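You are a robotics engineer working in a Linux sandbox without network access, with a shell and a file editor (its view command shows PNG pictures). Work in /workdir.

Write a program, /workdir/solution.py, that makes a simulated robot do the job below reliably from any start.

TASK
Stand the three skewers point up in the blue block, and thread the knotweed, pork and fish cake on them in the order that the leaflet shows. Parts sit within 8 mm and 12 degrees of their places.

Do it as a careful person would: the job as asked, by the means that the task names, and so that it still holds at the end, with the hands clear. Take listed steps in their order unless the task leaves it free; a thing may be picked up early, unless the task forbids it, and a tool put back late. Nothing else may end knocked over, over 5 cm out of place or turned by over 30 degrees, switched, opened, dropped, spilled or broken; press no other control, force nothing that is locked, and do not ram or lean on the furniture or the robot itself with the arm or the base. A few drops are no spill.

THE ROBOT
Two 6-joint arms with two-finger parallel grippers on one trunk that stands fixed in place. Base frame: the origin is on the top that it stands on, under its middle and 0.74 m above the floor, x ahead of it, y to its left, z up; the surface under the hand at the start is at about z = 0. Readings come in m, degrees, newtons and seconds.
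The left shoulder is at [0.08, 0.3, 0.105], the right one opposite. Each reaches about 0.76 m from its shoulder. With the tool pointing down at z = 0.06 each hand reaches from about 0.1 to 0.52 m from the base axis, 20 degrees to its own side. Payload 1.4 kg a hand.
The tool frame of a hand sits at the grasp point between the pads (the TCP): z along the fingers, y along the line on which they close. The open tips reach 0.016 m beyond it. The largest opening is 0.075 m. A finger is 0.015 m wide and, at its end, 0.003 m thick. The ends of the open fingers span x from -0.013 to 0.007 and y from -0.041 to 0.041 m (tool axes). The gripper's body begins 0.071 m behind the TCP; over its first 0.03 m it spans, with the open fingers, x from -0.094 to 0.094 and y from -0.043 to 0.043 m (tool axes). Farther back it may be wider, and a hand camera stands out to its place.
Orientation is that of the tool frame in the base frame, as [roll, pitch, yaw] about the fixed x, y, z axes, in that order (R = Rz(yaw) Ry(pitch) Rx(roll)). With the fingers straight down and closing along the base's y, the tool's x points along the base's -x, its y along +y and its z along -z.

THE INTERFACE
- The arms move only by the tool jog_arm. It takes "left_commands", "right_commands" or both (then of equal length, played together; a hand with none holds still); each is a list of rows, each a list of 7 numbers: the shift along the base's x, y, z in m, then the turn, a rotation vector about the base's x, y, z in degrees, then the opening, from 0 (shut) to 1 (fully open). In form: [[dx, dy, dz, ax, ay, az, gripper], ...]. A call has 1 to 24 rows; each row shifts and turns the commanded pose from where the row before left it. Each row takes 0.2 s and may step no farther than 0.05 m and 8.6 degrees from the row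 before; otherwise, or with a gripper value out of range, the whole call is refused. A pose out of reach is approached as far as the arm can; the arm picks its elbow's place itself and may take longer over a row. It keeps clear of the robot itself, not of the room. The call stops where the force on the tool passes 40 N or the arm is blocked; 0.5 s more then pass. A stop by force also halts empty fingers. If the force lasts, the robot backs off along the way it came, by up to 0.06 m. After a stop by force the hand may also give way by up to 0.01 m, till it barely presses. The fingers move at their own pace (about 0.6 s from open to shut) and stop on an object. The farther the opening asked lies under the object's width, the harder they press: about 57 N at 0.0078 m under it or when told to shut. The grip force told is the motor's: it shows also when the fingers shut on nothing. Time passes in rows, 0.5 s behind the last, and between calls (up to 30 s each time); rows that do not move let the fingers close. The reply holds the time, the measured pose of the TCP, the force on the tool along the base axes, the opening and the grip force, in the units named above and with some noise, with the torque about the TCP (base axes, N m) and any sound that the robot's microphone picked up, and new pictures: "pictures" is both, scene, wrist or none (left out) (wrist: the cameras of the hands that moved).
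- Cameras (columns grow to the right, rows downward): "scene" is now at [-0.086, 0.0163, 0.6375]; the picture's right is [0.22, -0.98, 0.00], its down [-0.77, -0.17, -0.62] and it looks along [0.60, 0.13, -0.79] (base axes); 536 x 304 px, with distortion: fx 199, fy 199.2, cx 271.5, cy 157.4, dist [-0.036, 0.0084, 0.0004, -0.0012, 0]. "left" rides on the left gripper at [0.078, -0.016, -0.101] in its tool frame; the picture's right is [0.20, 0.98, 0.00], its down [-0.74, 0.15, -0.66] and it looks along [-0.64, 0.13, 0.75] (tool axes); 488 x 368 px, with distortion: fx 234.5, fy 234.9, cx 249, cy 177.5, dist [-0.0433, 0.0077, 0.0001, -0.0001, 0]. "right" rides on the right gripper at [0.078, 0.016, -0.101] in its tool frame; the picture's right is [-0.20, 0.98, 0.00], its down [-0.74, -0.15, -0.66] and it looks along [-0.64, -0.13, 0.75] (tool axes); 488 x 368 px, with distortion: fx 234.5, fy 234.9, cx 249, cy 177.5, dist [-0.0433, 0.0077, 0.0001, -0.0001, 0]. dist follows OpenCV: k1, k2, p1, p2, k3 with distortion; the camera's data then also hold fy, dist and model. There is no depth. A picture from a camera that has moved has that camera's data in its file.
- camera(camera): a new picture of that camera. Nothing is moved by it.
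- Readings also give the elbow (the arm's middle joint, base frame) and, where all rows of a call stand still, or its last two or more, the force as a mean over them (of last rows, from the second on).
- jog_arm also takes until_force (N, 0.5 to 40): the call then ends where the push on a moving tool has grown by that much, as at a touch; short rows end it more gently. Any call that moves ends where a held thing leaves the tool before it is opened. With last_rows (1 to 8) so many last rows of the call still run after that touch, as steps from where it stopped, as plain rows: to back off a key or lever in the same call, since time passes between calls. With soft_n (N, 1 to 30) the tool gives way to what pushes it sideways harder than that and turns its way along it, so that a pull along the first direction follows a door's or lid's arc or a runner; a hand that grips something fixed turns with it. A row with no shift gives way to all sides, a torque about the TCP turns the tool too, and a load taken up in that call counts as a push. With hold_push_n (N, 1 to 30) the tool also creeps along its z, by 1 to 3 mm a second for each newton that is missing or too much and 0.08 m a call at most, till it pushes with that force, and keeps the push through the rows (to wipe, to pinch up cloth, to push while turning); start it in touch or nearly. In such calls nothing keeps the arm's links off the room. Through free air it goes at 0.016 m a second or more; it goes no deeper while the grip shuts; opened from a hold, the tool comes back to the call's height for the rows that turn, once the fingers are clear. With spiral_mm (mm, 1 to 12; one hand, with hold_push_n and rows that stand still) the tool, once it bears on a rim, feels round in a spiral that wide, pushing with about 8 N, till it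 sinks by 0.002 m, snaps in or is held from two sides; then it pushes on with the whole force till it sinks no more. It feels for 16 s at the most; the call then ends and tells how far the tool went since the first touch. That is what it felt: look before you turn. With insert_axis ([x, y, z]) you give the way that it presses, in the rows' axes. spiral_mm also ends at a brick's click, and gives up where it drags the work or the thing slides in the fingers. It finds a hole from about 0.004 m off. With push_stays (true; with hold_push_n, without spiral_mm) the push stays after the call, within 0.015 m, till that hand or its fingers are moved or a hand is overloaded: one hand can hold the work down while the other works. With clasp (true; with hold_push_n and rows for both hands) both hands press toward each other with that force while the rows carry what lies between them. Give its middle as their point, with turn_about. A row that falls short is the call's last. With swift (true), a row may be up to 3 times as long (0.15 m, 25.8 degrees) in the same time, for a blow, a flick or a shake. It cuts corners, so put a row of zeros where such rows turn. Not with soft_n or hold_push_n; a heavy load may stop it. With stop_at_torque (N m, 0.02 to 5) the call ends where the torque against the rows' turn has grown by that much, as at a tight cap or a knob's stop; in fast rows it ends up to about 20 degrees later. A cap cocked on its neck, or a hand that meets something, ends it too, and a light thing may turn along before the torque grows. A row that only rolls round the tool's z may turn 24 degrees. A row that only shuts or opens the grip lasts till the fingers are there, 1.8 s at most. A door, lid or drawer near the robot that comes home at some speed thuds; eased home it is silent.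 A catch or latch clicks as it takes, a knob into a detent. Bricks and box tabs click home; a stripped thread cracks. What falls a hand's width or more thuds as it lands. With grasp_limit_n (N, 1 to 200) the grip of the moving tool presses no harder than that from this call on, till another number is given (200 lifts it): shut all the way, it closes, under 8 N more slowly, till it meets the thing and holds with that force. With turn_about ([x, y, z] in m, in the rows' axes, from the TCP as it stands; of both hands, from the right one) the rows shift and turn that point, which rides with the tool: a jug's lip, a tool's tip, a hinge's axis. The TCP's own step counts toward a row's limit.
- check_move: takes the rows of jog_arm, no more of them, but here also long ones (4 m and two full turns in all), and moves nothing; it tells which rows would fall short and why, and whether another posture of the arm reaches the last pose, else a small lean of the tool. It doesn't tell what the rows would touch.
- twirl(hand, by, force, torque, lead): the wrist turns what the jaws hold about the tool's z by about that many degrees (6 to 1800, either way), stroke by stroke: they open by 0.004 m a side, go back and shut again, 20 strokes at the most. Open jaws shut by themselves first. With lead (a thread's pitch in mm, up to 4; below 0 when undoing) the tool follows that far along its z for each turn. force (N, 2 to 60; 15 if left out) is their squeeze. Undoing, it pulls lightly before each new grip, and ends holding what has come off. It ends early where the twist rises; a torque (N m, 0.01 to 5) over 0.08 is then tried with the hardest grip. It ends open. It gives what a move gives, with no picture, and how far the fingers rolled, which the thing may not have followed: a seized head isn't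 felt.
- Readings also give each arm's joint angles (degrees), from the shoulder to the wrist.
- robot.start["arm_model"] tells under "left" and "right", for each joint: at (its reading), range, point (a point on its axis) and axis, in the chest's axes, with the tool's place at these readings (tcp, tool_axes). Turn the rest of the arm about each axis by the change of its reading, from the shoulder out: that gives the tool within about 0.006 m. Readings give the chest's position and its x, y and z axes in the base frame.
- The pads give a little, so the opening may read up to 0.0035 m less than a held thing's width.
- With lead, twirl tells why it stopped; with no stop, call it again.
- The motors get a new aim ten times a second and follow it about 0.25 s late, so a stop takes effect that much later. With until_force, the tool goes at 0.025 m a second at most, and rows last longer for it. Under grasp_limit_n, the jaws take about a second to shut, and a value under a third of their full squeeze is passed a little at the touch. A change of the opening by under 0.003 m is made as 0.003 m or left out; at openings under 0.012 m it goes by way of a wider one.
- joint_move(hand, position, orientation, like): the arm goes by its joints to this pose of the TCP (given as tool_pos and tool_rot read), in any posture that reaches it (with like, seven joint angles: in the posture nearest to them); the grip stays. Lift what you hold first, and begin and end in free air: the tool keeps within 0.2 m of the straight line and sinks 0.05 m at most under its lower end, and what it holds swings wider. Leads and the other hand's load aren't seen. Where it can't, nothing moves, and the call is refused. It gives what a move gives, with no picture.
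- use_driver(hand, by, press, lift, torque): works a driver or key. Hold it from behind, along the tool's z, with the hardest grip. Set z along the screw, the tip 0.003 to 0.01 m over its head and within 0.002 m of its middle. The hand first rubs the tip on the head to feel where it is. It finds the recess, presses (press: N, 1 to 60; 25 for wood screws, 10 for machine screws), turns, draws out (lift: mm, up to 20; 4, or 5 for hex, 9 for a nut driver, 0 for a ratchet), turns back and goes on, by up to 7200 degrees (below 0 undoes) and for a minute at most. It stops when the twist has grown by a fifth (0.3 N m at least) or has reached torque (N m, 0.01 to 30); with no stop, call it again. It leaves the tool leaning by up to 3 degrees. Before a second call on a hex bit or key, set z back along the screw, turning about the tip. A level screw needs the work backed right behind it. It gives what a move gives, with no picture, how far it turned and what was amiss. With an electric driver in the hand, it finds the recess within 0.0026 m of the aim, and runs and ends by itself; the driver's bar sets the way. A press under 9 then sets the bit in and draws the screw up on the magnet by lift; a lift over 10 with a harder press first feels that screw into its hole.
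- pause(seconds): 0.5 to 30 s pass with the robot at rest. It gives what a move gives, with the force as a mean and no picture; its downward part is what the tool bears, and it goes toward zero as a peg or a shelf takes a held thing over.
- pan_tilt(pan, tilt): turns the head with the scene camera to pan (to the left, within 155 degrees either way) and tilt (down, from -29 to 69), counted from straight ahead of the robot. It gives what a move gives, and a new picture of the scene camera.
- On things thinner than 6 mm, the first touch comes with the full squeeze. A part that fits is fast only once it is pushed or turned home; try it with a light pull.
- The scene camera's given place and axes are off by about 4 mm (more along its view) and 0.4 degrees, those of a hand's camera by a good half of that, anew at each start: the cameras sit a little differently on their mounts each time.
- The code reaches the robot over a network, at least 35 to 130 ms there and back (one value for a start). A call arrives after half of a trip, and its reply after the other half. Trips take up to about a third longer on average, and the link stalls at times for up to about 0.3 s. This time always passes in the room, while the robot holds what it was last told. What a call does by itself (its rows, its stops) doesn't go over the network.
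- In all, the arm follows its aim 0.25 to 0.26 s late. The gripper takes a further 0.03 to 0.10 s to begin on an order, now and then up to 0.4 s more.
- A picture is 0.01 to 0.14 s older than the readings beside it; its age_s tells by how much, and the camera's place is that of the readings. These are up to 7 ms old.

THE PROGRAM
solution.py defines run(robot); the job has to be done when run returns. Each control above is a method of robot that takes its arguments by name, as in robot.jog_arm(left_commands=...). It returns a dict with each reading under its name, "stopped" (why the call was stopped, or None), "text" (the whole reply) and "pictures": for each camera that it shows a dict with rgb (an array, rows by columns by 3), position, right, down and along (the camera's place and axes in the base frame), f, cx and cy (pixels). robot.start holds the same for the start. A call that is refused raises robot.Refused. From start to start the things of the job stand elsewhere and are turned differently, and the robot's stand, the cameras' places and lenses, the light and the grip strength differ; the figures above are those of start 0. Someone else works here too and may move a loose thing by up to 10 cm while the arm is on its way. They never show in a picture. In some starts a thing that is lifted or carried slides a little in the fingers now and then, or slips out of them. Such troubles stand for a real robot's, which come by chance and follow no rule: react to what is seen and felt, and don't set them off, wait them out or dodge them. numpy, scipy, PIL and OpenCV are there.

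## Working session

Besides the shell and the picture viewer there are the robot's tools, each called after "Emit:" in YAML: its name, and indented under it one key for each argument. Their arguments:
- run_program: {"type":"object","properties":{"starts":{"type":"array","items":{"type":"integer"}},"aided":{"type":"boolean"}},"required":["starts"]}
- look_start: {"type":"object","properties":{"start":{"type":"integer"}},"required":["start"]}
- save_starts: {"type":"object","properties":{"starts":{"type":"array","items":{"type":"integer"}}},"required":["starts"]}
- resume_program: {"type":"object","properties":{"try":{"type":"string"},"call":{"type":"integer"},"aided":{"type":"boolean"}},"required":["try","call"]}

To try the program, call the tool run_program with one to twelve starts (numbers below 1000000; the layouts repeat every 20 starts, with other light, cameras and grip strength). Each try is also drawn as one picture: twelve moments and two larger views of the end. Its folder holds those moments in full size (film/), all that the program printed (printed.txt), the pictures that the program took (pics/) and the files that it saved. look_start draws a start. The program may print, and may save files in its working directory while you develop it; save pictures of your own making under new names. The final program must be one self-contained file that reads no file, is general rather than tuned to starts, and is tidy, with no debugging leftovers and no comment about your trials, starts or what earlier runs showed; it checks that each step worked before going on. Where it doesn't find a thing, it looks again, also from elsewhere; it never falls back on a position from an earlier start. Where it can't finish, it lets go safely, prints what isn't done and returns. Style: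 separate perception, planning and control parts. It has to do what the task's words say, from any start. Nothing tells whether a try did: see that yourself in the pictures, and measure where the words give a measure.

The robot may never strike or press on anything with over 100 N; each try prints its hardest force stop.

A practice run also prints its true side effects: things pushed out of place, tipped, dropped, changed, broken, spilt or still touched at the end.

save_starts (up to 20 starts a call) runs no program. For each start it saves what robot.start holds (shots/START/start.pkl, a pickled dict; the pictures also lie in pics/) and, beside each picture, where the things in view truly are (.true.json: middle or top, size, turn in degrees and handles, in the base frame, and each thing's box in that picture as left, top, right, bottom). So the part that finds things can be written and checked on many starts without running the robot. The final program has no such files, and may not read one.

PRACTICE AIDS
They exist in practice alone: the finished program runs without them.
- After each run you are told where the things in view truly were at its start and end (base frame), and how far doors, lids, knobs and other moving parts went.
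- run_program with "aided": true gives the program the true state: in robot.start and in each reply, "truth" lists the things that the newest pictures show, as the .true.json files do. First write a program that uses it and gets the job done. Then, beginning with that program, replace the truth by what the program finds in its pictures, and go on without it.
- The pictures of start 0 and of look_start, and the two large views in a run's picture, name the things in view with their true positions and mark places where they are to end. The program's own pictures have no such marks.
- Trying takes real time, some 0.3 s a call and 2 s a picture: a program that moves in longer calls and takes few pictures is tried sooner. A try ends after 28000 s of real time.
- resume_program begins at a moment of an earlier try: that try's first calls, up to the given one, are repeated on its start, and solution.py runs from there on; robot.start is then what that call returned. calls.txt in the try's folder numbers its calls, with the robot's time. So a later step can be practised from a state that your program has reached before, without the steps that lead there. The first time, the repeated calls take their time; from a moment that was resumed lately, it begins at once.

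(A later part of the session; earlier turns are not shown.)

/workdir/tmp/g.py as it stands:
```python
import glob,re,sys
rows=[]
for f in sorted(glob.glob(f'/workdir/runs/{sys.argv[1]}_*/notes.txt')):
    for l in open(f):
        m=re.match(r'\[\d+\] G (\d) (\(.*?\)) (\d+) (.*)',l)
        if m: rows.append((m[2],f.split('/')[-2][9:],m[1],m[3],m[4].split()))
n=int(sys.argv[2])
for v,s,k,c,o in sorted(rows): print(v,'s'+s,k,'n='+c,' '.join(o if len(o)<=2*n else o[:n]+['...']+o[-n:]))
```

```bash
cd /workdir; cat dev/src/30_plan.py
```

```text
# =========================================================================================
# Planning
# =========================================================================================

SKEWER_OPENING = 0.026
OVER_POINT = SKEWER_LENGTH + 0.032
RING_RELEASE = 0.01
RING_LIFT = 0.045
JOINT_REACH = np.array([0.4, 0.4, 0.35, 0.2, 0.18, 0.1])
UNFIT = -1.0

# How far an arm keeps from things on its way, before and after its errors are known
WIDE_MARGIN, MARGIN = 0.043, 0.025


@dataclass
class Obstacle:
    """A prism about its pose's origin: half sizes, widened in x and y by a rounding."""
    pose: np.ndarray
    half: np.ndarray
    rounding: float = 0.0

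    def distance(self, points):
        local = abs((points - self.pose[:3, 3]) @ self.pose[:3, :3]) - self.half
        x, y, z = np.moveaxis(local, -1, 0)
        flat = np.hypot(np.maximum(x, 0), np.maximum(y, 0)) + np.minimum(np.maximum(x, y), 0)
        flat -= self.rounding
        return np.hypot(np.maximum(flat, 0), np.maximum(z, 0)) + np.minimum(np.maximum(flat, z), 0)


def cuboid(pose, low, high):
    low, high = np.array(low, float), np.array(high, float)
    return Obstacle(pose @ frame(origin=(low + high) / 2), (high - low) / 2)


def cylinder(start, end, radius):
    start, end = np.array(start, float), np.array(end, float)
    return Obstacle(along(end - start, (start + end) / 2), UP * length(end - start) / 2, radius)


def arm_obstacles(hand, posture, opening):
    """An arm in a posture, for the other one to keep clear of."""
    tool, points, _ = hand.model.forward(posture)
    tips, roots = opening / 2 + 0.012, max(opening / 2 + 0.028, 0.05)
    bones = (points[1:3], link_spheres(points)[[4, 10], :3], points[3:5])
    return [cuboid(tool, (-0.04, -tips, -0.02), (0.008, tips, 0.018)),
            cuboid(tool, (-0.1, -roots, -0.12), (0.008, roots, -0.02)),
            cuboid(tool, (0, -0.04, -0.13), (0.105, 0.04, -0.085)),
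            cylinder(*apply(tool, [(-0.044, 0, -0.1), (-0.044, 0, -0.21)]), 0.04),
            *(cylinder(a + 0.04 * unit(a - b), b + 0.04 * unit(b - a), 0.05) for a, b in bones)]


def fixed_obstacles(world):
    """The table, the head's post, the bounds of the working area and all large things."""
    room, card = np.eye(4), world.card
    trays = list(world.trays.values())
    left, right = (max([0.49] + [way * tray[1, 3] + 0.25 for tray in trays]) for way in (1, -1))
    top = 0 if len(trays) == len(HEAP_KINDS) else 0.028
    found = [cuboid(room, (-1, -1, -1), (1, 1, top)), cylinder((0, 0, 0), (0, 0, 0.7), 0.065),
             cuboid(room, (-1, left, 0), (1, 1, 1)), cuboid(room, (-1, -1, 0), (1, -right, 1)),
             cuboid(room, (card[0, 3] + 0.22, -1, 0), (1, 1, 1)),
             cuboid(card @ CARD_FACE, (-CARD_SIZE[0] / 2 - 0.005, 0, -0.04),
                    (CARD_SIZE[0] / 2 + 0.005, CARD_SIZE[1], 0.006))]
    for kind, (x, y, z) in BOX_SIZE.items():
        found.append(cuboid(world.carrier(kind), (-x / 2, -y / 2, 0), (x / 2, y / 2, z)))
    for tray, quarter in itertools.product(trays, range(4)):
        x, y = np.roll(TRAY_SIZE[:2], quarter) / 2
        found.append(cuboid(tray @ on_table(0, 0, quarter * np.pi / 2), (x - 0.01, -y, 0),
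                            (x, y, TRAY_SIZE[2])))
    return found


def obstacles(world, skip=()):
    """All but the robot and what it holds. While a skewer is missing, it may be in any slot."""
    things = [thing for thing in world.things if thing.on not in SIDES and thing not in skip]
    if world.lacks_skewer():
        things += [Thing("skewer", box, in_slot(box, i)[0])
                   for box in BOXES for i in world.free_slots(box)]
    found = fixed_obstacles(world)
    for thing in things:
        ends, radius = thing.extent()
        found.append(cylinder(*apply(world.pose(thing), ends), radius))
    return found


def leeway(hand, postures):
    """How far postures are from the joints' limits, and from the hand meeting its own arm."""
    tool, points, _ = hand.model.chain.forward(np.nan_to_num(postures))
    body = np.stack(grid(np.linspace(-0.07, 0.004, 4), [-0.058, 0, 0.058], [-0.072, -0.047],
                         [0.07]), -1)
    camera = (0.084, -0.016 * OUTWARD[hand.side], -0.107, 0.083)
    spheres = carried(tool, np.vstack([body, camera]))
    foot, least = points[:, :1] * [1, 1, 0], 0.2 * (hand.model.room(postures) - 3 * DEG)
    base, upper_arm = (foot, foot + 0.095 * UP, 0), (points[:, 1:2], points[:, 2:3], 0.014)
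    for start, end, slimmer in (base, upper_arm):
        offsets, run = spheres[..., :3] - start, end - start
        share = np.clip((offsets * run).sum(-1) / length(run) ** 2, 0, 1)
        gaps = length(offsets - share[..., None] * run) - spheres[..., 3] + slimmer
        least = np.minimum(least, 2 * gaps.min(1))
    return least


def span(a, b):
    """Roughly how far the hand moves between two postures."""
    return length((a - b) * JOINT_REACH)


def strain(hand, poses):
    """A small cost for postures that are cramped, far away, or like one that has failed."""
    postures = np.nan_to_num(hand.model.backward(poses))
    cost = 0.006 * ramp(-leeway(hand, postures), -0.06, 0) + 0.004 * span(postures, hand.q)
    for posture in hand.shunned:
        cost += 0.03 * ramp(-span(postures, posture), -0.08, -0.02)
    return cost


class Space:
    """The free space of one arm, with its fingers at an opening and perhaps a load in them."""

    FAR, DEEP = 0.05, 0.008

    def __init__(self, hand, obstacles, opening, load=None):
        self.hand, self.obstacles = hand, obstacles
        self.spheres = hand_spheres(hand.side, round(opening, 3))
        if load is not None:
            self.spheres = np.vstack([self.spheres, load])

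    def clearance(self, postures):
        """The least gap to any obstacle for each posture."""
        gaps = np.full(len(postures), self.FAR)
        tool, points, _ = self.hand.model.forward(postures)
        for spheres in (carried(tool, self.spheres), link_spheres(points)):
            low = (spheres[..., :3] - spheres[..., 3:]).min(1)
            high = (spheres[..., :3] + spheres[..., 3:]).max(1)
            for thing in self.obstacles:
                half = thing.half + [thing.rounding, thing.rounding, 0]
                extent = abs(thing.pose[:3, :3]) @ half
                apart = np.maximum(low - thing.pose[:3, 3], thing.pose[:3, 3] - high) - extent
                near = length(np.maximum(apart, 0)) <= np.maximum(gaps, 0)
                near &= gaps > -self.DEEP
                if near.any():
                    found = thing.distance(spheres[near, :, :3]) - spheres[near, :, 3]
                    gaps[near] = np.minimum(gaps[near], found.min(1))
        return gaps

    def gaps(self, poses, heights=(0,)):
        """The least gap for each pose, raised by each of the heights; below 0 if out of reach."""
        least = np.full(len(poses), self.FAR)
        for height in heights:
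            postures = self.hand.model.backward(shifted(poses, np.multiply.outer(height, UP)))
            least[leeway(self.hand, postures) < 0] = UNFIT
            usable = least > -self.DEEP
            least[usable] = np.minimum(least[usable], self.clearance(postures[usable]))
        return least

    def best_free(self, poses, rating, margin):
        """The best rated of the poses that keep a margin."""
        for batch in np.array_split(poses[np.argsort(-rating)], len(poses) // 200 + 1):
            free = batch[self.gaps(batch) >= margin]
            if len(free):
                return free[0]
        raise Setback(f"there is no free place for the {self.hand.side} hand")

    def route(self, start, goal, margin):
        """Postures that lead from start to goal, with the margin or as much of it as can be."""
        random = np.random.default_rng(0)
        for share in (1, 0.6, 0.6, 0.3) if np.isfinite(goal).all() else ():
            postures = self.search(np.array([start, goal]), share * margin, random)
            if postures is not None:
                return postures
        raise Setback(f"there is no free way for the {self.hand.side} arm")

    def search(self, ends, margin, random):
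        """A short chain of postures between two ends, near which it may be as tight as they are."""
        tight, cramped = self.clearance(ends) - 0.003, leeway(self.hand, ends) - 0.003

        def free(postures):
            away = 0.12 * span(postures[:, None], ends)
            return ((leeway(self.hand, postures) >= np.minimum((cramped + away).min(1), 0))
                    & (self.clearance(postures) >= np.minimum((tight + away).min(1), margin)))

        def passable(a, b):
            shares = np.linspace(0, 1, int(span(a, b) / 0.012) + 2)[1:, None]
            return all(free(a + (b - a) * shares[i::3]).all() for i in (1, 0, 2))

        if passable(*ends):
            return ends[1:]
        shares = np.clip(random.uniform(-0.3, 1.3, (700, 1)), 0, 1)
        scatter = random.standard_normal((700, 6)) * random.uniform(0.015, 0.13, (700, 1))
        nodes = ends[0] + (ends[1] - ends[0]) * shares + scatter / np.maximum(JOINT_REACH, 0.25)
        nodes = np.vstack([ends, nodes[free(nodes)][:200]])
        spans = span(nodes[:, None], nodes)
        queue, chains = [(0.0, 0.0, 0, 0)], {}
        for _ in range(3000):
            if not queue:
                break
            _, cost, node, parent = heapq.heappop(queue)
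            if node not in chains and (node == 0 or passable(nodes[parent], nodes[node])):
                chains[node] = chains[parent] + [node] if node else []
                if node == 1:
                    return nodes[chains[node]]
                for other in set(range(len(nodes))) - set(chains):
                    further = cost + spans[node, other] + 0.02
                    heapq.heappush(queue, (further + 1.5 * spans[other, 1], further, other, node))
        return None


def transit_space(world, hand, extra=()):
    """The space in which an arm travels: with its load, and with the other arm where it is."""
    other, held, load = world.other(hand), world.held(hand), None
    if held:
        ends, radius = held.extent()
        load = rod(*apply(held.local, ends), radius, int(length(ends[1] - ends[0]) / 0.008) + 1)
    around = obstacles(world) + arm_obstacles(other, other.q, other.opening) + list(extra)
    return Space(hand, around, max(hand.opening, hand.jaws), load)


def is_in_the_way(other, hand, poses):
    """Whether the other arm is near some poses of a hand, or near its way to the first."""
    postures = hand.model.backward(poses)
    postures = np.vstack([np.linspace(hand.q, postures[0], 12)[1:], postures])
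    space = Space(hand, arm_obstacles(other, other.q, other.opening), FULL_OPENING)
    return space.clearance(np.nan_to_num(postures)).min() < 0.035


def plan_rest(world, hand):
    """A pose high over the arm's own side, clear of the middle of the table."""
    way = OUTWARD[hand.side]
    x, y, z, azimuth = grid([0.24, 0.28], [0.31, 0.35, 0.39], [0.21, 0.25, 0.29],
                            DEG * np.arange(0, 31, 10))
    poses = tool_pose(np.c_[x, way * y, z], way * azimuth, 15 * DEG + 3.5 * (z - 0.19))
    rating = transit_space(world, hand).gaps(poses) + 0.03 * y - 0.02 * z - strain(hand, poses)
    return poses[rating.argmax()]


@functools.lru_cache(maxsize=2)
def viewpoints(hand):
    """Many tool poses that an arm can take over the table."""
    low, high = np.clip(hand.model.chain.limits.T + [[9 * DEG], [-9 * DEG]], -2, 3)
    high[0], random, found = -low[0], np.random.default_rng(0), []
    for _ in range(8):
        poses = hand.model.chain.forward(random.uniform(low, high, (30000, 6)))[0]
        found.append(poses[(poses[:, 0, 3] > 0) & (abs(poses[:, 2, 3] - 0.25) < 0.21)])
    return np.vstack(found)


def choose_view(space, points, margin, merit):
    """The free and easy tool pose that frames some points, and has the most merit.

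    merit(poses, eyes) rates many poses, given with the places of the camera. A wrist that is
    turned far aside counts against a pose, since the arm's model is poor there.
    """
    hand, random = space.hand, np.random.default_rng(0)
    poses = viewpoints(hand)
    local = apply(inverse(poses @ hand.lens), points.mean(0))
    poses = poses[hand.sight.shows(local, 20) & (abs(length(local) - 0.29) < 0.13)]
    for step in (0.025, 0.018, 0.012, 0.007, 0):
        poses = poses[hand.model.room(hand.model.backward(poses)) > 9 * DEG]
        poses = poses[leeway(hand, hand.model.backward(poses)) > 0.02]
        local = apply(inverse(poses @ hand.lens), points)
        aside = abs(hand.model.backward(poses)[:, 4] - np.pi / 2)
        rating = 2 * hand.sight.shows(local, 10).mean(1) + 0.4 * hand.sight.shows(local, 50).mean(1)
        rating += merit(poses, apply(poses, hand.lens[:3, 3])) - 40 * strain(hand, poses)
        best = space.best_free(poses, rating - 2 * ramp(aside, 60 * DEG, 72 * DEG), margin)
        twists = step * random.standard_normal((800, 6)) * [6, 6, 6, 1, 1, 1]
        poses = nudged(best, np.vstack([np.zeros(6), twists]))
    return best


def share_in_sight(eyes, points, spheres):
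    """For each eye, the share of the points that no sphere hides."""
    shares = np.zeros(len(eyes))
    for point in points:
        offsets, rays = spheres[:, :3] - point, unit(eyes - point)
        ahead = rays @ offsets.T
        cut = (offsets ** 2).sum(1) - ahead ** 2 < spheres[:, 3] ** 2
        shares += ~(cut & (ahead > spheres[:, 3]) & (ahead < length(eyes - point)[:, None])).any(1)
    return shares / len(points)


def plan_novel_view(world, hand, used):
    """A pose that shows block and holder, in a posture unlike the used ones."""
    points = np.vstack([apply(world.carrier(kind), np.c_[rectangle(*size[:2]), [size[2]] * 4])
                        for kind, size in BOX_SIZE.items()])

    def merit(poses, eyes):
        postures, sight = hand.model.backward(poses), points.mean(0) - eyes
        novelty = [length((postures - q) * [2, 1, 1, 1, 1.5, 0.6]) for q in used]
        rating = np.minimum(np.min(novelty, 0), 1.5) if used else -2 * span(postures, hand.q)
        return rating - 4 * abs(length(sight) - 0.24) - 2 * ramp(unit(sight)[:, 2], -0.6, -0.3)

    return choose_view(transit_space(world, hand), points, hand.margin + 0.006, merit)


def plan_view(world, hand, points, distance, direction, tried):
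    """A pose that shows some points, along a direction if it can, unlike the tried eyes."""
    hiding = world.spheres(hand)

    def merit(_, eyes):
        sight = points.mean(0) - eyes
        rating = 2 * unit(sight) @ unit(direction) - abs(length(sight) / distance - 1)
        rating -= sum(ramp(-length(eyes - eye), -0.12, 0) for eye in tried)
        return rating + share_in_sight(eyes, points, hiding)

    return choose_view(transit_space(world, hand), points, MARGIN, merit)


def plan_watch(world, hand, worker_poses, points):
    """A pose from which one hand's camera sees the other's work from the side.

    No other skewer should show before or behind the work.
    """
    worker, target = world.other(hand), points.mean(0)
    fingers = hand_spheres(worker.side, round(worker.opening, 3))
    hiding = np.vstack([carried(worker_poses[0], fingers), world.thing_spheres(SIDES)])
    own = unit((target - apply(worker_poses[0], worker.lens[:3, 3])) * [1, 1, 0])
    shafts = np.vstack([rod(*apply(world.pose(thing), thing.extent()[0]), 0.012, 14)
                        for thing in world.things if thing.kind == "skewer"])
    shafts = shafts[length(shafts[:, :2] - target[:2]) > 0.03]

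    def merit(_, eyes):
        sight = unit(target - eyes)
        across = abs(np.cross(unit(sight * [1, 1, 0]), own)[:, 2])
        rating = 2 * share_in_sight(eyes, points, np.vstack([hiding, shafts]))
        rating += share_in_sight(2 * target - eyes, points, shafts) + 1.5 * np.minimum(across, 0.85)
        return rating - 4 * np.maximum(length(target - eyes), 0.17) - abs(sight[:, 2] + 0.5)

    reserved = [part for posture in worker.model.backward(worker_poses)
                for part in arm_obstacles(worker, posture, worker.opening + 0.02)]
    return choose_view(transit_space(world, hand, reserved), points, MARGIN, merit)


@dataclass
class Pick:
    """How to take a thing: the tool's pose in its frame, the opening, the height to come from."""
    rating: float
    hand: "Hand"
    thing: Thing
    grasp: np.ndarray
    opening: float
    lift: float


@dataclass
class Planting:
    """Where a skewer is to stand: a box, and its pose on that."""
    rating: float
    box: str
    local: np.ndarray


@dataclass
class Threading:
    """A ring's poses on a skewer: just over the point, and as far down as the hand is free."""
    rating: float
    over: np.ndarray
    down: np.ndarray


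def best_of(options, complaint):
    options = [option for option in options if option.rating > UNFIT / 2]
    if not options:
        raise Setback(complaint)
    return max(options, key=lambda option: option.rating)


def skewer_ease(hand, around, poses, heights, least):
    """Rates tool poses at which a skewer is taken or left, by the gaps on the way in and out."""
    gaps = Space(hand, around, SKEWER_OPENING).gaps(poses, heights)
    return np.where(gaps > least, np.minimum(gaps, 0.015) - strain(hand, poses), UNFIT)


def plantings(world, hand, skewer, grasps, boxes, least):
    """Each way to stand a skewer in a free slot, rated for each grasp; the holder is a detour."""
    around, heights = obstacles(world, [skewer]), (0, 0.035, OVER_POINT - grasps[:, 2, 3])
    for box in boxes:
        for local in (pose for slot in world.free_slots(box) for pose in in_slot(box, slot)):
            ease = skewer_ease(hand, around, world.carrier(box) @ local @ grasps, heights, least)
            yield ease - 0.05 * (box == "holder"), box, local


def plan_planting(world, hand, boxes):
    """The best slot for a held skewer; the one that it came from is the last choice."""
    skewer, options = world.held(hand), []
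    grasp, came_from = inverse(skewer.local), apply(skewer.source, skewer.seat[:3, 3])
    for ease, box, local in plantings(world, hand, skewer, grasp[None], boxes, 0.002):
        same = length(apply(world.carrier(box), local[:3, 3]) - came_from) < 0.025
        options.append(Planting(ease[0] - 0.05 * same, box, local))
    return best_of(options, "the skewer cannot go into a slot as it is held")


def skewer_grasps(pose):
    """Tool poses in the frame of a standing or lying skewer, their merits, and the lifts."""
    if is_standing(pose):
        azimuth, tilt, depth = grid(DEG * np.arange(0, 360, 10), DEG * np.arange(5, 66, 10),
                                    [0.025, 0.04])
        grasps = tool_pose(np.outer(SKEWER_LENGTH - depth, UP), azimuth, tilt)
        grasps = grasps @ frame(origin=-PAD * [1, 0, 0])
        return grasps, 0.1 * depth - 0.005 * abs(tilt - 15 * DEG), OVER_POINT - grasps[:, 2, 3]
    flip, tilt, depth = grid([0, np.pi], DEG * np.arange(-35, 36, 5), [0.02, 0.035, 0.05, 0.07])
    tips = apply(pose, np.outer(SKEWER_LENGTH - depth, UP))
    tips[:, 2] += FINGER_FRONT * abs(np.sin(tilt)) - 1.5 * SKEWER_RADIUS
    poses = tool_pose(tips, heading(pose[:3, 2]) + flip, tilt) @ frame(origin=-UP * FINGER[0, 0])
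    return inverse(pose) @ poses, 0.1 * depth - 0.01 * abs(tilt), np.full(len(poses), 0.05)


def plan_skewer_pick(world):
    """The best way to take a loose skewer so that it can be stood up.

    A lying one comes first, and so does one that there are only few ways to take.
    """
    lying = [skewer for skewer in world.loose("skewer") if skewer.on == "table"]
    least, lowest = (0, 0.005) if lying else (0.004, 0)
    options = []
    for skewer in lying or world.loose("skewer"):
        pose, around, ratings = world.pose(skewer), obstacles(world, [skewer]), []
        grasps, merits, lifts = skewer_grasps(pose)
        for hand in world.hands.values():
            rating = merits + skewer_ease(hand, around, pose @ grasps, (lowest, 0.03, lifts), least)
            usable = rating > UNFIT / 2
            ways = plantings(world, hand, skewer, grasps[usable], BOXES, 0.004)
            rating[usable] += np.max([ease for ease, _, _ in ways], 0)
            ratings.append(rating)
        urgency = 0.03 * ramp(-(np.array(ratings) > 0).sum(), -40, -10)
        for hand, rating in zip(world.hands.values(), ratings):
            best = rating.argmax()
            options.append(Pick(rating[best] + urgency, hand, skewer, grasps[best], SKEWER_OPENING,
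                                lifts[best]))
    return best_of(options, "no skewer can be taken for a free slot")


def plan_threading(world, hand, stack, kind, grasp):
    """The best way to put a ring on a stack, given the tool's pose in the ring's frame."""
    radius, height = RING_SIZE[kind]
    skewer = world.pose(stack.skewer)
    levels = np.linspace(SKEWER_LENGTH + height / 2 + 0.01, stack.top() + height / 2 + 0.002, 20)
    spin, flip = grid(DEG * np.arange(0, 360, 10), [0, np.pi])
    rings = on_table(0, 0, spin) @ frame(turn(np.outer(flip, [1, 0, 0])), levels[0] * UP)
    space = Space(hand, obstacles(world), 2 * radius + RING_RELEASE)
    rings = rings[space.gaps(skewer @ rings @ grasp, (0, 0.015)) > 0.006]
    if not len(rings):
        return Threading(UNFIT, None, None)
    ways = shifted(rings[:, None], np.outer(levels - levels[0], UP))
    gaps = space.gaps((skewer @ ways @ grasp).reshape(-1, 4, 4)).reshape(len(rings), -1)
    gaps = np.minimum.accumulate(gaps, 1)
    reached = (gaps > 0.004).sum(1) - 1
    rating = -0.15 * (levels[reached] - levels[-1]) - strain(hand, skewer @ rings @ grasp)
    rating += 0.5 * np.minimum(gaps[np.arange(len(rings)), reached // 2], 0.01)
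    rating[levels[reached] > max(SKEWER_LENGTH - height, levels[-1] + 0.01)] = UNFIT
    best = rating.argmax()
    return Threading(rating[best], rings[best], ways[best, reached[best]])


def plan_held_threading(world, hand, stack):
    ring = world.held(hand)
    options = [plan_threading(world, hand, stack, ring.kind, inverse(ring.seat))]
    return best_of(options if ring.match > POOR_MATCH else [],
                   f"the {ring.kind} cannot be threaded as it is held")


def ring_grasps(pose):
    """For each way of holding a ring that stands or lies, the tool poses that give it.

    The slanted ways for a standing ring are for skewers that cannot be reached otherwise.
    """
    if is_standing(pose):
        azimuths, above = DEG * np.arange(0, 360, 6), 0.004
        tilts = (-30, -20, -10, 0, 10, 20, 30, 38, 45)
    else:
        azimuths = heading(pose[:3, 2]) + np.add(*grid([0, np.pi], DEG * np.array([0, -8, 8])))
        tilts, above = (-30, -20, -10, 0, 10), 0.002
    for tilt in tilts:
        yield tilt, tool_pose(pose[:3, 3] + UP * above, azimuths, tilt * DEG) @ frame(origin=-PAD)


def ring_gaps(world, hand, ring, poses, opening):
    """The gaps on the way down to a loose ring; the fingers may come close to the table."""
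    around = obstacles(world, [ring])[1:] + [cuboid(np.eye(4), (-1, -1, -1), (1, 1, -0.004))]
    return Space(hand, around, opening).gaps(poses, (0, 0.015, RING_LIFT))


def plan_ring_pick(world, stack, kind):
    """The best way to take a ring of a kind so that it can be threaded on a stack.

    Where there is no other way, a finger may brush a neighbour or the tray's rim, or the ring
    is taken only to be set down in a better place.
    """
    options, threadings = [], {}
    for hand, ring in itertools.product(world.hands.values(), world.supply(kind)):
        standing = is_standing(ring.local)
        merit = 0.01 * standing + 0.02 * min(ring.match - 0.6, 0)
        merit += 0.01 * np.clip(OUTWARD[hand.side] * ring.local[1, 3] / 0.1, -1, 0)
        for (tilt, poses), slack in itertools.product(ring_grasps(ring.local), (0.012, 0.007)):
            opening = 2 * RING_SIZE[kind][0] + slack
            gaps = ring_gaps(world, hand, ring, poses, opening)
            ease = np.minimum(gaps, 0.005) + 8 * np.minimum(gaps, 0) + slack / 3
            ease -= strain(hand, poses) + 0.02 * abs(poses[:, :3, 1] @ ring.local[:3, 2])
            if gaps[ease.argmax()] > -0.006:
                grasp, style = inverse(ring.local) @ poses[ease.argmax()], (hand, standing, tilt)
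                if style not in threadings:
                    held = inverse(seated(kind, inverse(grasp)))
                    threadings[style] = plan_threading(world, hand, stack, kind, held).rating
                rating = merit + ease.max() + max(threadings[style], -0.2)
                rating -= 0.002 * standing * max(abs(tilt - 10) - 20, 0)
                options.append(Pick(rating, hand, ring, grasp, opening, RING_LIFT))
    return best_of(options, f"no {kind} can be taken for its skewer")


def plan_set_down(world, hand):
    """The tool's pose at which to let go of a ring: in a roomy part of a tray, for both hands."""
    ring = world.held(hand)
    radius, height = RING_SIZE[ring.kind]
    pose = ring.source @ ring.seat
    rest = FLOOR + (height / 2 if is_standing(pose) else radius)
    level = frame(pose[:3, :3], rest * UP) @ inverse(ring.seat)
    spots = on_table(*grid(np.linspace(-0.07, 0.07, 9), np.linspace(-0.05, 0.05, 7),
                           DEG * np.arange(0, 360, 20)))
    poses = np.vstack([tray @ spots @ level for tray in world.trays.values()])
    shoulders = np.array([each.model.chain.points[0] for each in world.hands.values()])
    reach = length((poses[:, None, :3, 3] - shoulders)[..., :2])
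    awkward = reach.max(1) + 2 * np.maximum(0.21 - reach.min(1), 0)
    space = Space(hand, obstacles(world)[1:], 2 * radius + RING_RELEASE,
                  np.r_[ring.seat[:3, 3], 0.02])
    gaps = space.gaps(poses, (0, RING_LIFT))
    return poses[(np.minimum(gaps, 0.008) - 0.05 * awkward - strain(hand, poses)).argmax()]


def adjust_ring_pick(world, pick, planned):
    """The tool's pose for a ring that was seen anew; None if that calls for another plan."""
    seen = pick.thing.local
    swing = 0 if is_standing(seen) else wrap(heading(seen[:3, 2]) - heading(planned[:3, 2]), np.pi)
    shift = (seen - planned)[:3, 3]
    goals = np.array([planned, nudged(planned, np.r_[swing * UP, shift])]) @ pick.grasp
    before, after = ring_gaps(world, pick.hand, pick.thing, goals, pick.opening)
    alike = is_standing(seen) == is_standing(planned) and abs(swing) < 20 * DEG
    return goals[1] if alike and after > min(max(before, -0.006), 0) - 0.002 else None
```

```bash
cd /workdir; ls runs | sed 's/_.*//' | uniq -c | tr '\n' ' '; python3 tmp/g.py 027 7 | cut -c1-330
```

```text
      1 002       1 003       1 004       4 005       2 006       1 007       1 008       1 009       1 010       1 011       8 012       1 013       8 014       4 015       8 016      10 017       4 018       4 019       4 020       8 021       8 022      10 023       8 024      12 025      10 027 (1, 24, 1) s12 2 n=12 24.8/0.0!|25.2/0.1>25.2/0.1(z12) 24.4/0.4|24.4/1.3>24.4/1.8 24.4/0.6|24.4/1.3>24.4/1.3 24.6/1.4|24.6/1.8>24.6/1.5 23.9/1.7!|23.7/1.3>23.7/0.8 24.1/2.0|23.9/0.5>24.1/1.7 22.7/2.4!|22.5/2.3>22.5/2.1 24.6/1.0|24.6/0.3>24.6/0.9 22.7/4.2!|22.7/4.5>22.7/4.2 23.5/0.3!|23.5/0.0>23.5/0.1(z12) 22.5/0.2|22.5/0.0>22.5/
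(1, 24, 1) s13 1 n=16 26.9/0.6|26.9/0.4>26.9/0.5(z39) 26.0/0.6|26.0/0.8>26.0/0.9 24.2/0.9!|24.2/0.6!>24.6/3.2 23.9/1.5!|23.9/0.8>24.2/1.6 22.1/3.1!|22.3/2.0>22.3/2.0 22.8/1.9|22.8/1.6>22.8/2.5 23.0/1.8|23.2/2.3>23.5/2.8 ... 23.5/3.4|23.5/2.4>23.5/2.8 24.6/0.8|24.6/1.2>24.6/1.2 23.7/1.3|23.7/1.6>23.7/1.3 24.6/3.3|23.9/0.4>24.6/3.
(1, 24, 1) s14 2 n=36 24.4/1.9|24.4/1.5>24.4/2.1(z40) 24.4/0.6|24.6/1.0>24.6/0.7 22.9/2.2!|22.1/2.6>22.1/2.5 24.1/1.1|24.4/1.6>24.6/3.8 25.8/0.6|25.8/1.2>25.8/1.1 24.1/1.2!|24.1/0.9>24.4/2.6 24.6/1.7|24.6/0.6>24.8/2.0 ... 23.9/0.1|23.9/0.0>23.9/0.0(z12) 23.9/0.9|23.9/1.0>23.9/0.5 23.9/0.0|23.9/0.0>23.9/0.1(z12) 23.9/0.1|23.9/0.0
(1, 24, 1) s16 2 n=33 24.1/1.1!|24.1/1.2>24.1/1.5(z41) 25.2/0.7|25.5/1.9>25.5/1.2 24.4/1.8!|24.4/1.2>24.4/1.7 23.5/1.5|23.5/1.4>23.5/2.1 25.8/1.8|25.8/1.6>25.8/1.2 26.0/1.1|26.0/0.9>26.0/1.0 25.5/1.5|25.5/0.9>25.5/1.2 ... 24.1/0.4!|24.1/0.8>24.1/0.9 23.5/1.3|23.5/1.4>23.5/1.5 23.5/1.0!|23.5/0.8>23.5/1.5 23.0/1.5|23.0/1.1>23.0/1.
(1, 24, 1) s18 0 n=10 26.2/0.4|23.7/3.1>26.6/0.0(z12) 24.0/2.3!|24.0/1.4>24.0/1.0 24.3/1.9|24.3/1.2>24.3/1.5 24.6/0.1|24.6/0.2>24.6/0.7 25.6/0.9|25.6/0.6>25.9/1.6 25.0/0.9|25.0/1.2>25.0/1.1 25.3/2.0|25.3/1.0>25.3/1.1 24.3/0.8|24.6/0.0!>24.3/0.1(z12) 23.4/0.0|23.4/0.0>23.4/0.0(z12) 23.4/0.1|23.4/0.1>23.4/0.0(z12)
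(1, 24, 1) s9 0 n=3 24.1/0.9|24.1/0.6>24.1/0.0(z12) 24.1/0.1|24.1/0.1>24.1/0.1(z12) 23.2/0.1|23.2/0.0>23.2/0.1(z12)
(1, 25.4, 0) s13 0 n=21 23.9/2.3>23.9/2.1(z38) 25.3/1.4>25.3/1.6 26.5/1.4>26.5/1.2 26.7/0.6>26.7/1.0 23.9/1.5>23.9/1.0 26.0/0.0>26.0/0.0(z12) 24.4/4.4>23.9/1.3 ... 26.0/1.6>26.0/1.0 25.3/0.0>25.3/0.1(z12) 23.5/0.1>25.3/0.1(z12) 23.7/0.5>23.9/0.5 23.7/0.0>23.7/0.1(z12) 23.7/0.0>23.7/0.1(z12) 23.7/0.1>23.7/0.0(z12)
(1, 25.4, 0) s15 2 n=3 25.8/0.1>25.8/0.0(z12) 25.8/0.0>25.8/0.0(z12) 25.8/0.3>25.8/0.0(z12)
(1, 25.4, 0) s3 1 n=31 26.5/1.3>26.2/0.7(z41) 26.5/0.9>26.5/0.9 23.8/0.8>23.8/1.1 26.9/0.8>26.9/0.5 26.2/1.1>26.2/0.8 24.5/1.4>24.5/1.0 24.1/3.3>24.1/2.8 ... 25.2/0.2>25.2/0.6(z39) 24.1/1.5>24.1/0.9 24.5/0.4>24.5/0.9 24.5/0.0>24.5/0.3(z44) 23.5/0.1>23.5/0.0(z12) 23.5/0.0>23.5/0.0(z12) 24.5/0.1>24.5/0.1(z12)
(1, 25.4, 0) s46 1 n=9 24.1/1.2>24.1/1.7(z42) 24.4/1.5>24.4/1.5 23.7/0.7>23.7/0.4 25.9/0.6>25.9/1.1 25.9/1.2>25.9/0.9 24.1/1.2>24.1/1.1 26.3/0.7>25.9/0.0(z12) 23.7/0.1>23.7/0.0(z12) 25.9/0.0>25.9/0.0(z12)
(1, 25.4, 0) s47 2 n=10 25.7/0.9!>25.7/1.0(z41) 25.8/0.3>25.8/0.8 25.8/0.0>25.8/0.1(z12) 25.4/1.0!>25.4/0.8 24.6/1.7>24.6/0.6 25.7/0.3>25.8/1.0 24.0/0.7>24.0/0.8 26.0/0.0>26.0/0.0(z12) 26.0/0.0>26.0/0.0(z12) 26.2/0.5>25.8/0.0(z12)
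(1, 26.2, 0) s12 1 n=22 27.3/0.1>24.1/0.1(z12) 26.2/0.6>26.2/0.4 25.2/0.3>25.2/0.0(z12) 26.2/0.2!>26.5/1.6 24.6/1.0>24.6/0.9 26.7/0.1>26.7/0.0(z12) 25.8/1.0>25.8/1.0 ... 26.0/1.1>26.0/1.0 24.4/0.4>24.4/0.5 26.5/0.1>26.5/0.0(z12) 26.7/0.8>26.7/0.7 26.7/0.0>26.7/0.0(z12) 25.6/0.1>25.6/0.1(z12) 25.6/0.1>25.6/0.0(z12)
(1, 26.2, 0) s13 2 n=9 26.0/0.0>26.0/0.1(z12) 26.0/0.4>26.0/0.0(z12) 24.6/1.8>24.6/1.3 25.5/0.2>25.5/0.0(z41) 25.5/0.1>25.5/0.0(z12) 26.0/1.5>25.8/1.2 26.9/0.1>26.9/0.1(z12) 26.9/0.2>26.9/0.0(z12) 25.8/0.0>25.8/0.1(z12)
(1, 26.2, 0) s14 1 n=35 24.4/1.3>24.4/1.2(z41) 26.5/0.3>26.5/0.1(z38) 25.6/0.0!>26.0/2.1 24.6/1.1>24.6/1.3 26.5/0.0>26.5/0.0(z12) 26.5/0.2>26.5/0.4 26.9/0.7>26.9/1.0 ... 25.6/1.5>25.6/1.3 25.0/1.9>25.0/1.1 25.8/0.0>25.8/0.0(z12) 26.0/0.2>26.0/0.4 26.0/0.0>26.0/0.1(z12) 26.0/0.3>26.0/0.0(z12) 26.0/0.0>26.0/0.2(z12)
(1, 26.2, 0) s16 1 n=8 26.0/1.4>26.0/1.1(z41) 24.4/1.7>24.4/1.8 24.6/1.3>24.6/0.6 24.9/1.1>24.9/0.6 24.6/1.7>24.6/0.9 26.6/0.0>26.6/0.1(z12) 25.8/0.1>25.8/0.0(z12) 25.8/0.1>25.8/0.1(z12)
(200, 25.2, 0) s15 0 n=5 25.2/1.1>25.2/1.0(z40) 25.4/1.2>25.4/1.3 25.0/0.1>25.0/0.0(z12) 25.0/0.1>25.0/0.0(z12) 25.0/0.0>25.0/0.1(z12)
(200, 25.2, 0) s18 2 n=7 25.3/1.3>25.3/2.2(z41) 25.3/0.0>25.3/0.0(z12) 25.6/0.8>25.6/0.9 25.6/1.2>25.6/1.3 25.6/0.1>25.6/0.0(z12) 26.2/0.0>26.2/0.1(z12) 25.3/0.0>25.3/0.0(z12)
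(200, 25.2, 0) s47 0 n=11 25.1/0.2>25.0/0.1(z12) 25.2/1.1>25.2/1.0 23.8/1.9>23.8/2.3 25.1/1.8>25.0/1.0 25.1/0.2>25.0/0.3(z40) 25.2/0.3>25.2/0.5 25.3/0.9>25.3/1.1 25.4/0.9>25.4/0.9 23.4/1.8>26.4/0.0(z12) 25.0/0.0>25.0/0.0(z12) 25.0/0.1>25.0/0.2(z12)
(200, 25.2, 0) s9 2 n=3 24.7/0.0>24.7/0.1(z12) 24.7/0.0>24.7/0.0(z12) 24.7/0.1>24.7/0.0(z12)
(200, 25.8, 0) s18 1 n=9 25.6/0.7>25.6/0.0(z39) 25.9/0.2>25.6/0.1(z12) 25.9/0.9>25.6/0.0(z12) 25.9/1.2>25.9/1.4 25.9/0.0>25.9/0.0(z12) 25.9/0.1>26.2/1.0 26.2/0.1>26.2/0.0(z12) 26.2/0.1>26.2/0.1(z12) 26.2/0.0>26.2/0.1(z12)
(200, 25.8, 0) s3 0 n=3 25.8/0.0>25.8/0.0(z12) 25.8/0.1>25.8/0.1(z12) 26.2/0.1>26.2/0.1(z12)
(200, 25.8, 0) s46 0 n=9 26.3/0.4>26.3/0.7(z40) 26.6/0.8>26.6/0.1(z12) 25.5/0.1>25.5/0.0(z12) 25.9/0.8>25.9/1.2 25.9/0.0>25.9/0.1(z12) 25.9/0.7>25.9/0.3(z42) 26.3/1.0>25.9/0.0(z12) 25.9/0.0>25.9/0.1(z12) 25.9/0.1>25.9/0.1(z12)
(200, 25.8, 0) s9 1 n=3 26.0/0.0>26.0/0.1(z12) 26.0/0.1>26.0/0.1(z12) 26.0/0.1>26.0/0.0(z12)
(200, 26.4, 0) s12 0 n=25 26.0/0.0>26.0/0.0(z12) 26.2/1.1>26.2/1.6 26.2/0.1>26.2/0.1(z12) 26.5/1.6>26.5/1.1 26.7/1.2>26.7/1.8 26.7/1.0>26.7/0.3(z40) 26.7/0.0>26.7/0.0(z12) ... 26.5/1.2>26.5/1.3 26.5/0.1>26.5/0.0(z12) 26.7/0.8>26.7/1.2 26.7/0.8>26.7/0.2(z40) 26.7/0.1>26.7/0.0(z12) 26.7/0.1>26.7/0.1(z12) 26.7/0.1>26.7/0.1(z12)
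(200, 26.4, 0) s14 0 n=12 26.0/0.5>26.0/0.4(z39) 26.0/0.1>26.0/0.0(z12) 26.0/0.2>26.0/0.0(z12) 26.2/1.1>26.2/0.7 26.5/0.8>26.5/1.4 26.5/0.1>26.5/0.0(z12) 26.7/1.1>26.7/0.9 26.7/0.7>26.7/0.5 26.9/0.7>26.9/0.5 26.9/0.0>26.9/0.0(z12) 26.9/0.0>26.9/0.0(z12) 26.9/0.1>26.9/0.1(z12)
(200, 26.4, 0) s15 1 n=9 26.2/0.5>26.2/1.0(z40) 26.4/1.1>26.4/1.4 26.4/0.8>26.4/0.7 26.4/0.1>26.4/0.1(z12) 26.6/0.3>26.6/0.4 26.8/0.9>26.8/1.1 26.8/0.0>26.8/0.0(z12) 26.8/0.0>26.8/0.0(z12) 26.8/0.0>26.8/0.0(z12)
(200, 26.4, 0) s16 0 n=12 26.0/1.1>26.3/1.1(z40) 26.3/0.1>26.3/0.1(z12) 26.3/0.0>26.3/0.1(z12) 26.3/1.5>26.3/1.2 26.3/0.1>26.3/0.0(z12) 26.6/0.5>26.6/0.7 26.6/0.1>26.6/0.0(z12) 26.6/0.0>26.6/0.1(z12) 26.6/0.8>26.9/0.6 26.9/0.1>26.9/0.1(z12) 26.9/0.1>26.9/0.0(z12) 26.9/0.0>26.9/0.1(z12)
(200, 26.4, 0) s3 2 n=6 26.5/1.0>26.5/1.3(z40) 26.5/0.1>26.5/0.1(z12) 26.9/0.6>26.9/1.2 26.9/0.1>26.9/0.1(z12) 26.9/0.0>26.9/0.1(z12) 26.9/0.0>26.9/0.0(z12)
(200, 26.4, 0) s46 2 n=3 26.6/0.0>26.6/0.1(z12) 27.0/0.3>26.6/0.0(z12) 26.6/0.0>26.6/0.1(z12)
(200, 26.4, 0) s47 1 n=6 26.2/0.5>26.2/0.4(z39) 26.2/0.7>26.2/0.5 26.4/0.5>26.4/1.0 26.4/0.1>26.4/0.0(z12) 26.4/0.1>26.4/0.1(z12) 26.4/0.1>26.4/0.1(z12)
```

```bash
cd /workdir; ls runs/025_start47 runs/027_start13 runs/022_* | head -60; cat runs/025_start47/printed.txt | tail -20; cat dev/x11.py | head -70; cat dev/wrap.py
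```

```text
runs/022_start12:
calls.txt
film
film.png
fits.pkl
log.pkl
notes.txt
pics
printed.txt
solution.py

runs/022_start13:
calls.txt
film
film.png
fits.pkl
log.pkl
notes.txt
pics
printed.txt
solution.py

runs/022_start14:
calls.txt
film
film.png
fits.pkl
log.pkl
notes.txt
pics
printed.txt
solution.py

runs/022_start15:
calls.txt
film
film.png
fits.pkl
log.pkl
notes.txt
pics
printed.txt
solution.py

runs/022_start16:
calls.txt
film
film.png
fits.pkl
log.pkl
notes.txt
pics
printed.txt
solution.py

runs/022_start18:
calls.txt
film
film.png
fits.pkl
Setback: the block or the holder is not where it was.
Done.
"""pork: variants of closing, repeated until it breaks"""
import wrap,sol,pickle
from sol import *
import wrap
from wrap import note
BLOCKS=np.array([(.271,-.018),(.235,.076),(.279,.053),(.263,-.005),(.207,-.006),(.322,-.018),(.211,.13),(.261,.009)])
VARIANTS=[(1,24),(1.5,24),(1,22),(2,24)]
def carry_out(self):
    world,hands=self.world,self.hands.values()
    b=next(t for t in self.link.readings['truth'] if 'block' in t['name'])['centre'][:2];index=int(np.argmin(length(BLOCKS-b)))
    self.overview()
    world.things=[Thing("skewer","holder",in_slot("holder",i)[0]) for i in range(SKEWERS)]
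    self.attempt(self.take_stock)
    hand=self.hands['right'];self.attempt(self.calibrate,self.hands['left'],2);self.attempt(self.calibrate,hand,5)
    world.stacks=[Stack(['pork']*4) for _ in range(3)]
    self.attempt(self.scan_trays)
    self.rest(self.hands['left'])
    def go(w,n=2,move=0,**k):
        t=self.link.readings['time_s'];hand.jaws=w/1000;tw=np.zeros((n,6));tw[:,5]=move*.0003*(-1)**np.arange(n);st=hand.send(tw,**k)
        return '%.1f/%.1f%s(%.1f)'%(hand.opening*1000,hand.read('grasp_force'),'!'*bool(st),self.link.readings['time_s']-t)
    def truth(p):
        r=self.link.call('camera',camera='right');t=min((t for t in r['truth'] if t['name']=='pork roll'),key=lambda t:length(np.array(t['centre'])-p),default=None)
        return t and '(z%.0f t%s y%.0f)'%(t['centre'][2]*1000,t['tilt'],t['yaw'])
    for k,ring in enumerate(sorted(world.loose('pork'),key=lambda r:-r.local[1,3])):
        v=VARIANTS[(index*3+k)%len(VARIANTS)];out=[];zero=0
        try:
            poses=dict(ring_grasps(ring.local))[30];g=ring_gaps(world,hand,ring,poses,.039)
            best=np.argsort(-(np.minimum(g,.006)-strain(hand,poses)))[0]
            pick=Pick(0,hand,ring,inverse(ring.local)@poses[best],.039,RING_LIFT);pl=ring.local
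            world.note_rings(self.approach(pick));goal=shifted(poses[best],(ring.local-pl)[:3,3])
            hand.slide(shifted(goal,.03*UP))
            goal0=goal;c=ring.local[:3,3];f=lambda:'>%.1f/%.1f'%(hand.opening*1000,hand.read('grasp_force'))
            for cyc,ang in enumerate((0,12,-10,20,-2,-20,6,-14,16,-6,22,2,-18)):
                goal=on_table(c[0],c[1],ang*DEG)@on_table(-c[0],-c[1],0)@goal0
                hand.slide(goal,.008);hand.settle(goal,PAD,.001,2)
                r=go(v[1],4,grasp_limit_n=v[0]);zero=zero+1 if hand.read('grasp_force')<.35 else 0
                if zero>2: break
                if not zero:
                    hand.slide(shifted(goal,.05*UP),.007);r+=f()
                    hand.slide(shifted(goal,(.03,0,.065)),.025);hand.slide(shifted(goal,.05*UP),.025);r+=f()+str(truth(hand.pose[:3,3]))
                    hand.slide(shifted(goal,.015*UP),.007);hand.slide(shifted(goal,.001*UP),.005)
                out.append(r);go(37,grasp_limit_n=200)
                out.append('['+go(v[1],4,grasp_limit_n=v[0])+']');go(37,grasp_limit_n=200)
            go(39,grasp_limit_n=200);hand.slide(shifted(goal,.045*UP))
        except Setback as e: note('G SET',e)
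        note('G',k,v,len(out),*out)
Job.carry_out=carry_out
run=wrap.run
"""Development wrapper: logs calls, fits and steps."""
import resource,sys,pickle,time,traceback,os,gzip
sys.path.insert(0,'/workdir/dev')
import sol
from sol import *
np.set_printoptions(precision=1,suppress=True,linewidth=200)
class Rec:
    def __init__(s,robot): s.robot=robot;s.start=robot.start;s.Refused=robot.Refused;s.log=[];s.t=0;s.pics=0;s.out=open('log.stream','wb');pickle.dump(robot.start,s.out)
    def __getattr__(s,n):
        def f(**a):
            t=time.time();r=getattr(s.robot,n)(**a);s.t+=time.time()-t;s.log.append((n,a,{k:v for k,v in r.items() if k!='pictures'}));s.pics+=len(r.get('pictures',()));pickle.dump((n,a,r),s.out);s.out.flush()
            if r.get('stopped'): note('STOP',r['stopped'])
            for l in r.get('text','').split('\n'):
                if 'out of reach' in l or 'sound' in l or 'heard' in l: note('TEXT',l[:200])
            return r
        return f
F=None;REC=None;JOB=None;FITS=[]
def note(*a):
    print(f'[{len(REC.log)}]',*a,file=F,flush=True)
def mm(T): return np.r_[T[:3,3]*1000]
def hook(cls,name,after=None,before=None):
    old=getattr(cls,name,None)
    if old is None: return
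    def f(*a,**k):
        if before: before(*a,**k)
        r=old(*a,**k)
        if after: after(r,*a,**k)
        return r
    setattr(cls,name,f)
def keep(tag,pics,solid,pose,m):
    pickle.dump((len(REC.log),tag,[(p.camera,np.clip(p.rgb,0,255).astype(np.uint8),p.pose,p.focus,p.centre,p.cover.astype(np.float16)) for p in pics],solid,pose,m),FITS);FITS.flush()
def tl(T): return 'tilt %.0f az %.0f'%(np.degrees(np.arccos(np.clip(-T[2,2],-1,1))),np.degrees(heading(-T[:3,0])))
def held_after(m,w,pics,hand):
    t=w.held(hand);P=w.pose(t);B=inverse(w.carrier('block'))@P;keep('held',pics,t.kind,P,m)
    note('  held',t.kind,'m %.2f'%m,'tool',mm(t.local),'ang %.1f'%np.degrees(np.arctan2(t.local[0,2],-t.local[2,2])),'block',mm(B),'lean',np.degrees(B[:2,2]),'spin %.1f'%np.degrees(wrap(heading(B[:3,0]),np.pi)) if t.kind=='skewer' else '','F',hand.read('wrist_force'),'op',hand.opening,hand.read('grasp_force'))
def standing_after(m,w,pics,sk):
    keep('stand',pics,'skewer',w.pose(sk),m);note('  stand m %.2f'%m,'tip',apply(sk.local,[0,0,.15])*1000)
def rings(w): return ' '.join(f'{t.kind[0]}{"S" if abs(t.local[2,2])>.7 else "L"}{t.local[0,3]*1000:.0f},{t.local[1,3]*1000:.0f}:{t.match*100:.0f}' for t in w.loose(*RING_SIZE))
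LAST=[None]
def install():
    hook(World,'note_held',held_after);hook(World,'note_standing',standing_after)
    of=sol.fit
    def fit(*a,**k):
        LAST[0]=of(*a,**k);return LAST[0]
    sol.fit=fit
    hook(World,'note_threaded',lambda r,w,pics,st,least:(keep('stack',pics,st.wanted[len(st.rings)-bool(r)],*LAST[0]),note('  stack',r,'m %.2f'%LAST[0][1],mm(inverse(w.carrier('block'))@LAST[0][0]))))
    hook(World,'note_lying',lambda r,w,pics,sk:(keep('lying',pics,'skewer',sk.local,LAST[0][1]),note('  lying',r,mm(sk.local),sk.local[:3,2]*100)))
    hook(World,'holder_match',lambda r,w,p:note('  holder m %.2f'%r))
    hook(Job,'scan_trays',lambda r,j:note('  rings',rings(j.world)))
    hook(Job,'find_skewer',before=lambda j:note('FIND SKEWER'))
    hook(Job,'put_back',before=lambda j,h:note('PUT BACK'))
    hook(Job,'holds_next_ring',before=lambda j,h:note('INSPECT'))
    hook(World,'read_card',lambda r,w,p:note('card',r and [''.join(k[0] for k in s) for s in r]))
    hook(Survey,'add',lambda r,s,p,h:r and note('  astray',p.camera,r))
    hook(Job,'approach',before=lambda j,p:note('PICK',p.hand.side,p.thing.kind,mm(j.world.pose(p.thing)),tl(j.world.pose(p.thing)@p.grasp),'rating %.4f'%p.rating,'open',round(p.opening,3),'m %.2f'%p.thing.match))
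    hook(Hand,'grip',lambda r,h,k:note('  grasped',h.opening,h.read('grasp_force')))
    hook(Job,'bring',lambda r,j,h,poses,pts:note('  watcher',mm(j.world.other(h).pose),tl(j.world.other(h).pose),'dist %.0f'%(1000*length(apply(j.world.other(h).pose,j.world.other(h).lens[:3,3])-pts.mean(0))),'worker',tl(poses[0]),'down to %.0f'%(poses[-1][2,3]*1000)))
    hook(World,'note_twist',lambda r,w,p,sk:note('  twist to %.1f'%np.degrees(wrap(heading((inverse(w.carrier('block'))@w.pose(sk))[:3,0]),np.pi))))
    hook(Job,'take_stock',before=lambda j:note('TAKE STOCK'))
    hook(Hand,'feel_for_hole',before=lambda h:note('  SPIRAL'))
    hook(Job,'__init__',lambda r,j,robot:globals().update(JOB=j))
    def pr(*a): note('PRINT',*a);print(f'[{len(REC.log)}]',*a)
    sol.print=pr
def run(robot):
    global F,REC,FITS
    FITS=open('fits.stream','wb');F=open('notes.txt','w');REC=Rec(robot);install();t=time.time();c=time.process_time()
    try: sol.run(REC)
    except Exception: traceback.print_exc(file=F);print(traceback.format_exc()[-700:])
    finally:
        print('wall %.0f sim %.0f cpu %.0f calls %d pics %d'%(time.time()-t,REC.t,time.process_time()-c,len(REC.log),REC.pics),'MB',resource.getrusage(resource.RUSAGE_SELF).ru_maxrss//1024)
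        F.close()
```

```bash
cd /workdir; ls runs/027_start9; cat dev/pack.py; python3 - <<'E'
import pickle,gzip
import os
for run in ('027_start9',):
    f=f'runs/{run}/log.pkl'
    try: L=pickle.load(open(f,'rb'))
    except Exception as e:
        print(e);L=pickle.load(gzip.open(f))
    print(type(L),len(L))
    log=L if isinstance(L,list) else L
    print(type(L[0]),type(L[1]))
    n=0
    for e in (L[1] if isinstance(L[1],list) else L[1:]):
        if 'truth' in e[2]:
            p=[t for t in e[2]['truth'] if t['name']=='pork roll']
            if p: last=p; n+=1
            if p and n==1: print(p)
    print(last)
E
```

```text
calls.txt
film
film.png
fits.pkl
log.pkl
notes.txt
pics
printed.txt
solution.py
import glob,pickle,os
def items(f):
    out=[]
    with open(f,'rb') as h:
        while True:
            try: out.append(pickle.load(h))
            except Exception: return out
for f in glob.glob('/workdir/runs/*/log.stream'):
    x=items(f);pickle.dump((x[0],x[1:]),open(f[:-6]+'pkl','wb'));os.remove(f)
for f in glob.glob('/workdir/runs/*/fits.stream'):
    pickle.dump(items(f),open(f[:-6]+'pkl','wb'));os.remove(f)
<class 'tuple'> 2
<class 'dict'> <class 'list'>
[{'name': 'pork roll', 'centre': [0.228, -0.198, 0.012], 'size': [0.027, 0.027, 0.022], 'yaw': -90.0, 'tilt': 0, 'foot_top_z': [0.001, 0.023]}, {'name': 'pork roll', 'centre': [0.228, -0.25, 0.012], 'size': [0.027, 0.027, 0.022], 'yaw': -90.0, 'tilt': 0, 'foot_top_z': [0.001, 0.023]}, {'name': 'pork roll', 'centre': [0.23, -0.312, 0.012], 'size': [0.027, 0.027, 0.022], 'yaw': -102.0, 'tilt': 0, 'foot_top_z': [0.001, 0.023]}]
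[{'name': 'pork roll', 'centre': [0.229, -0.198, 0.012], 'size': [0.027, 0.027, 0.022], 'yaw': -89.0, 'tilt': 0, 'foot_top_z': [0.001, 0.023]}, {'name': 'pork roll', 'centre': [0.229, -0.25, 0.012], 'size': [0.027, 0.027, 0.022], 'yaw': -91.0, 'tilt': 0, 'foot_top_z': [0.001, 0.023]}, {'name': 'pork roll', 'centre': [0.23, -0.312, 0.012], 'size': [0.027, 0.027, 0.022], 'yaw': -85.0, 'tilt': 0, 'foot_top_z': [0.001, 0.023]}]
```

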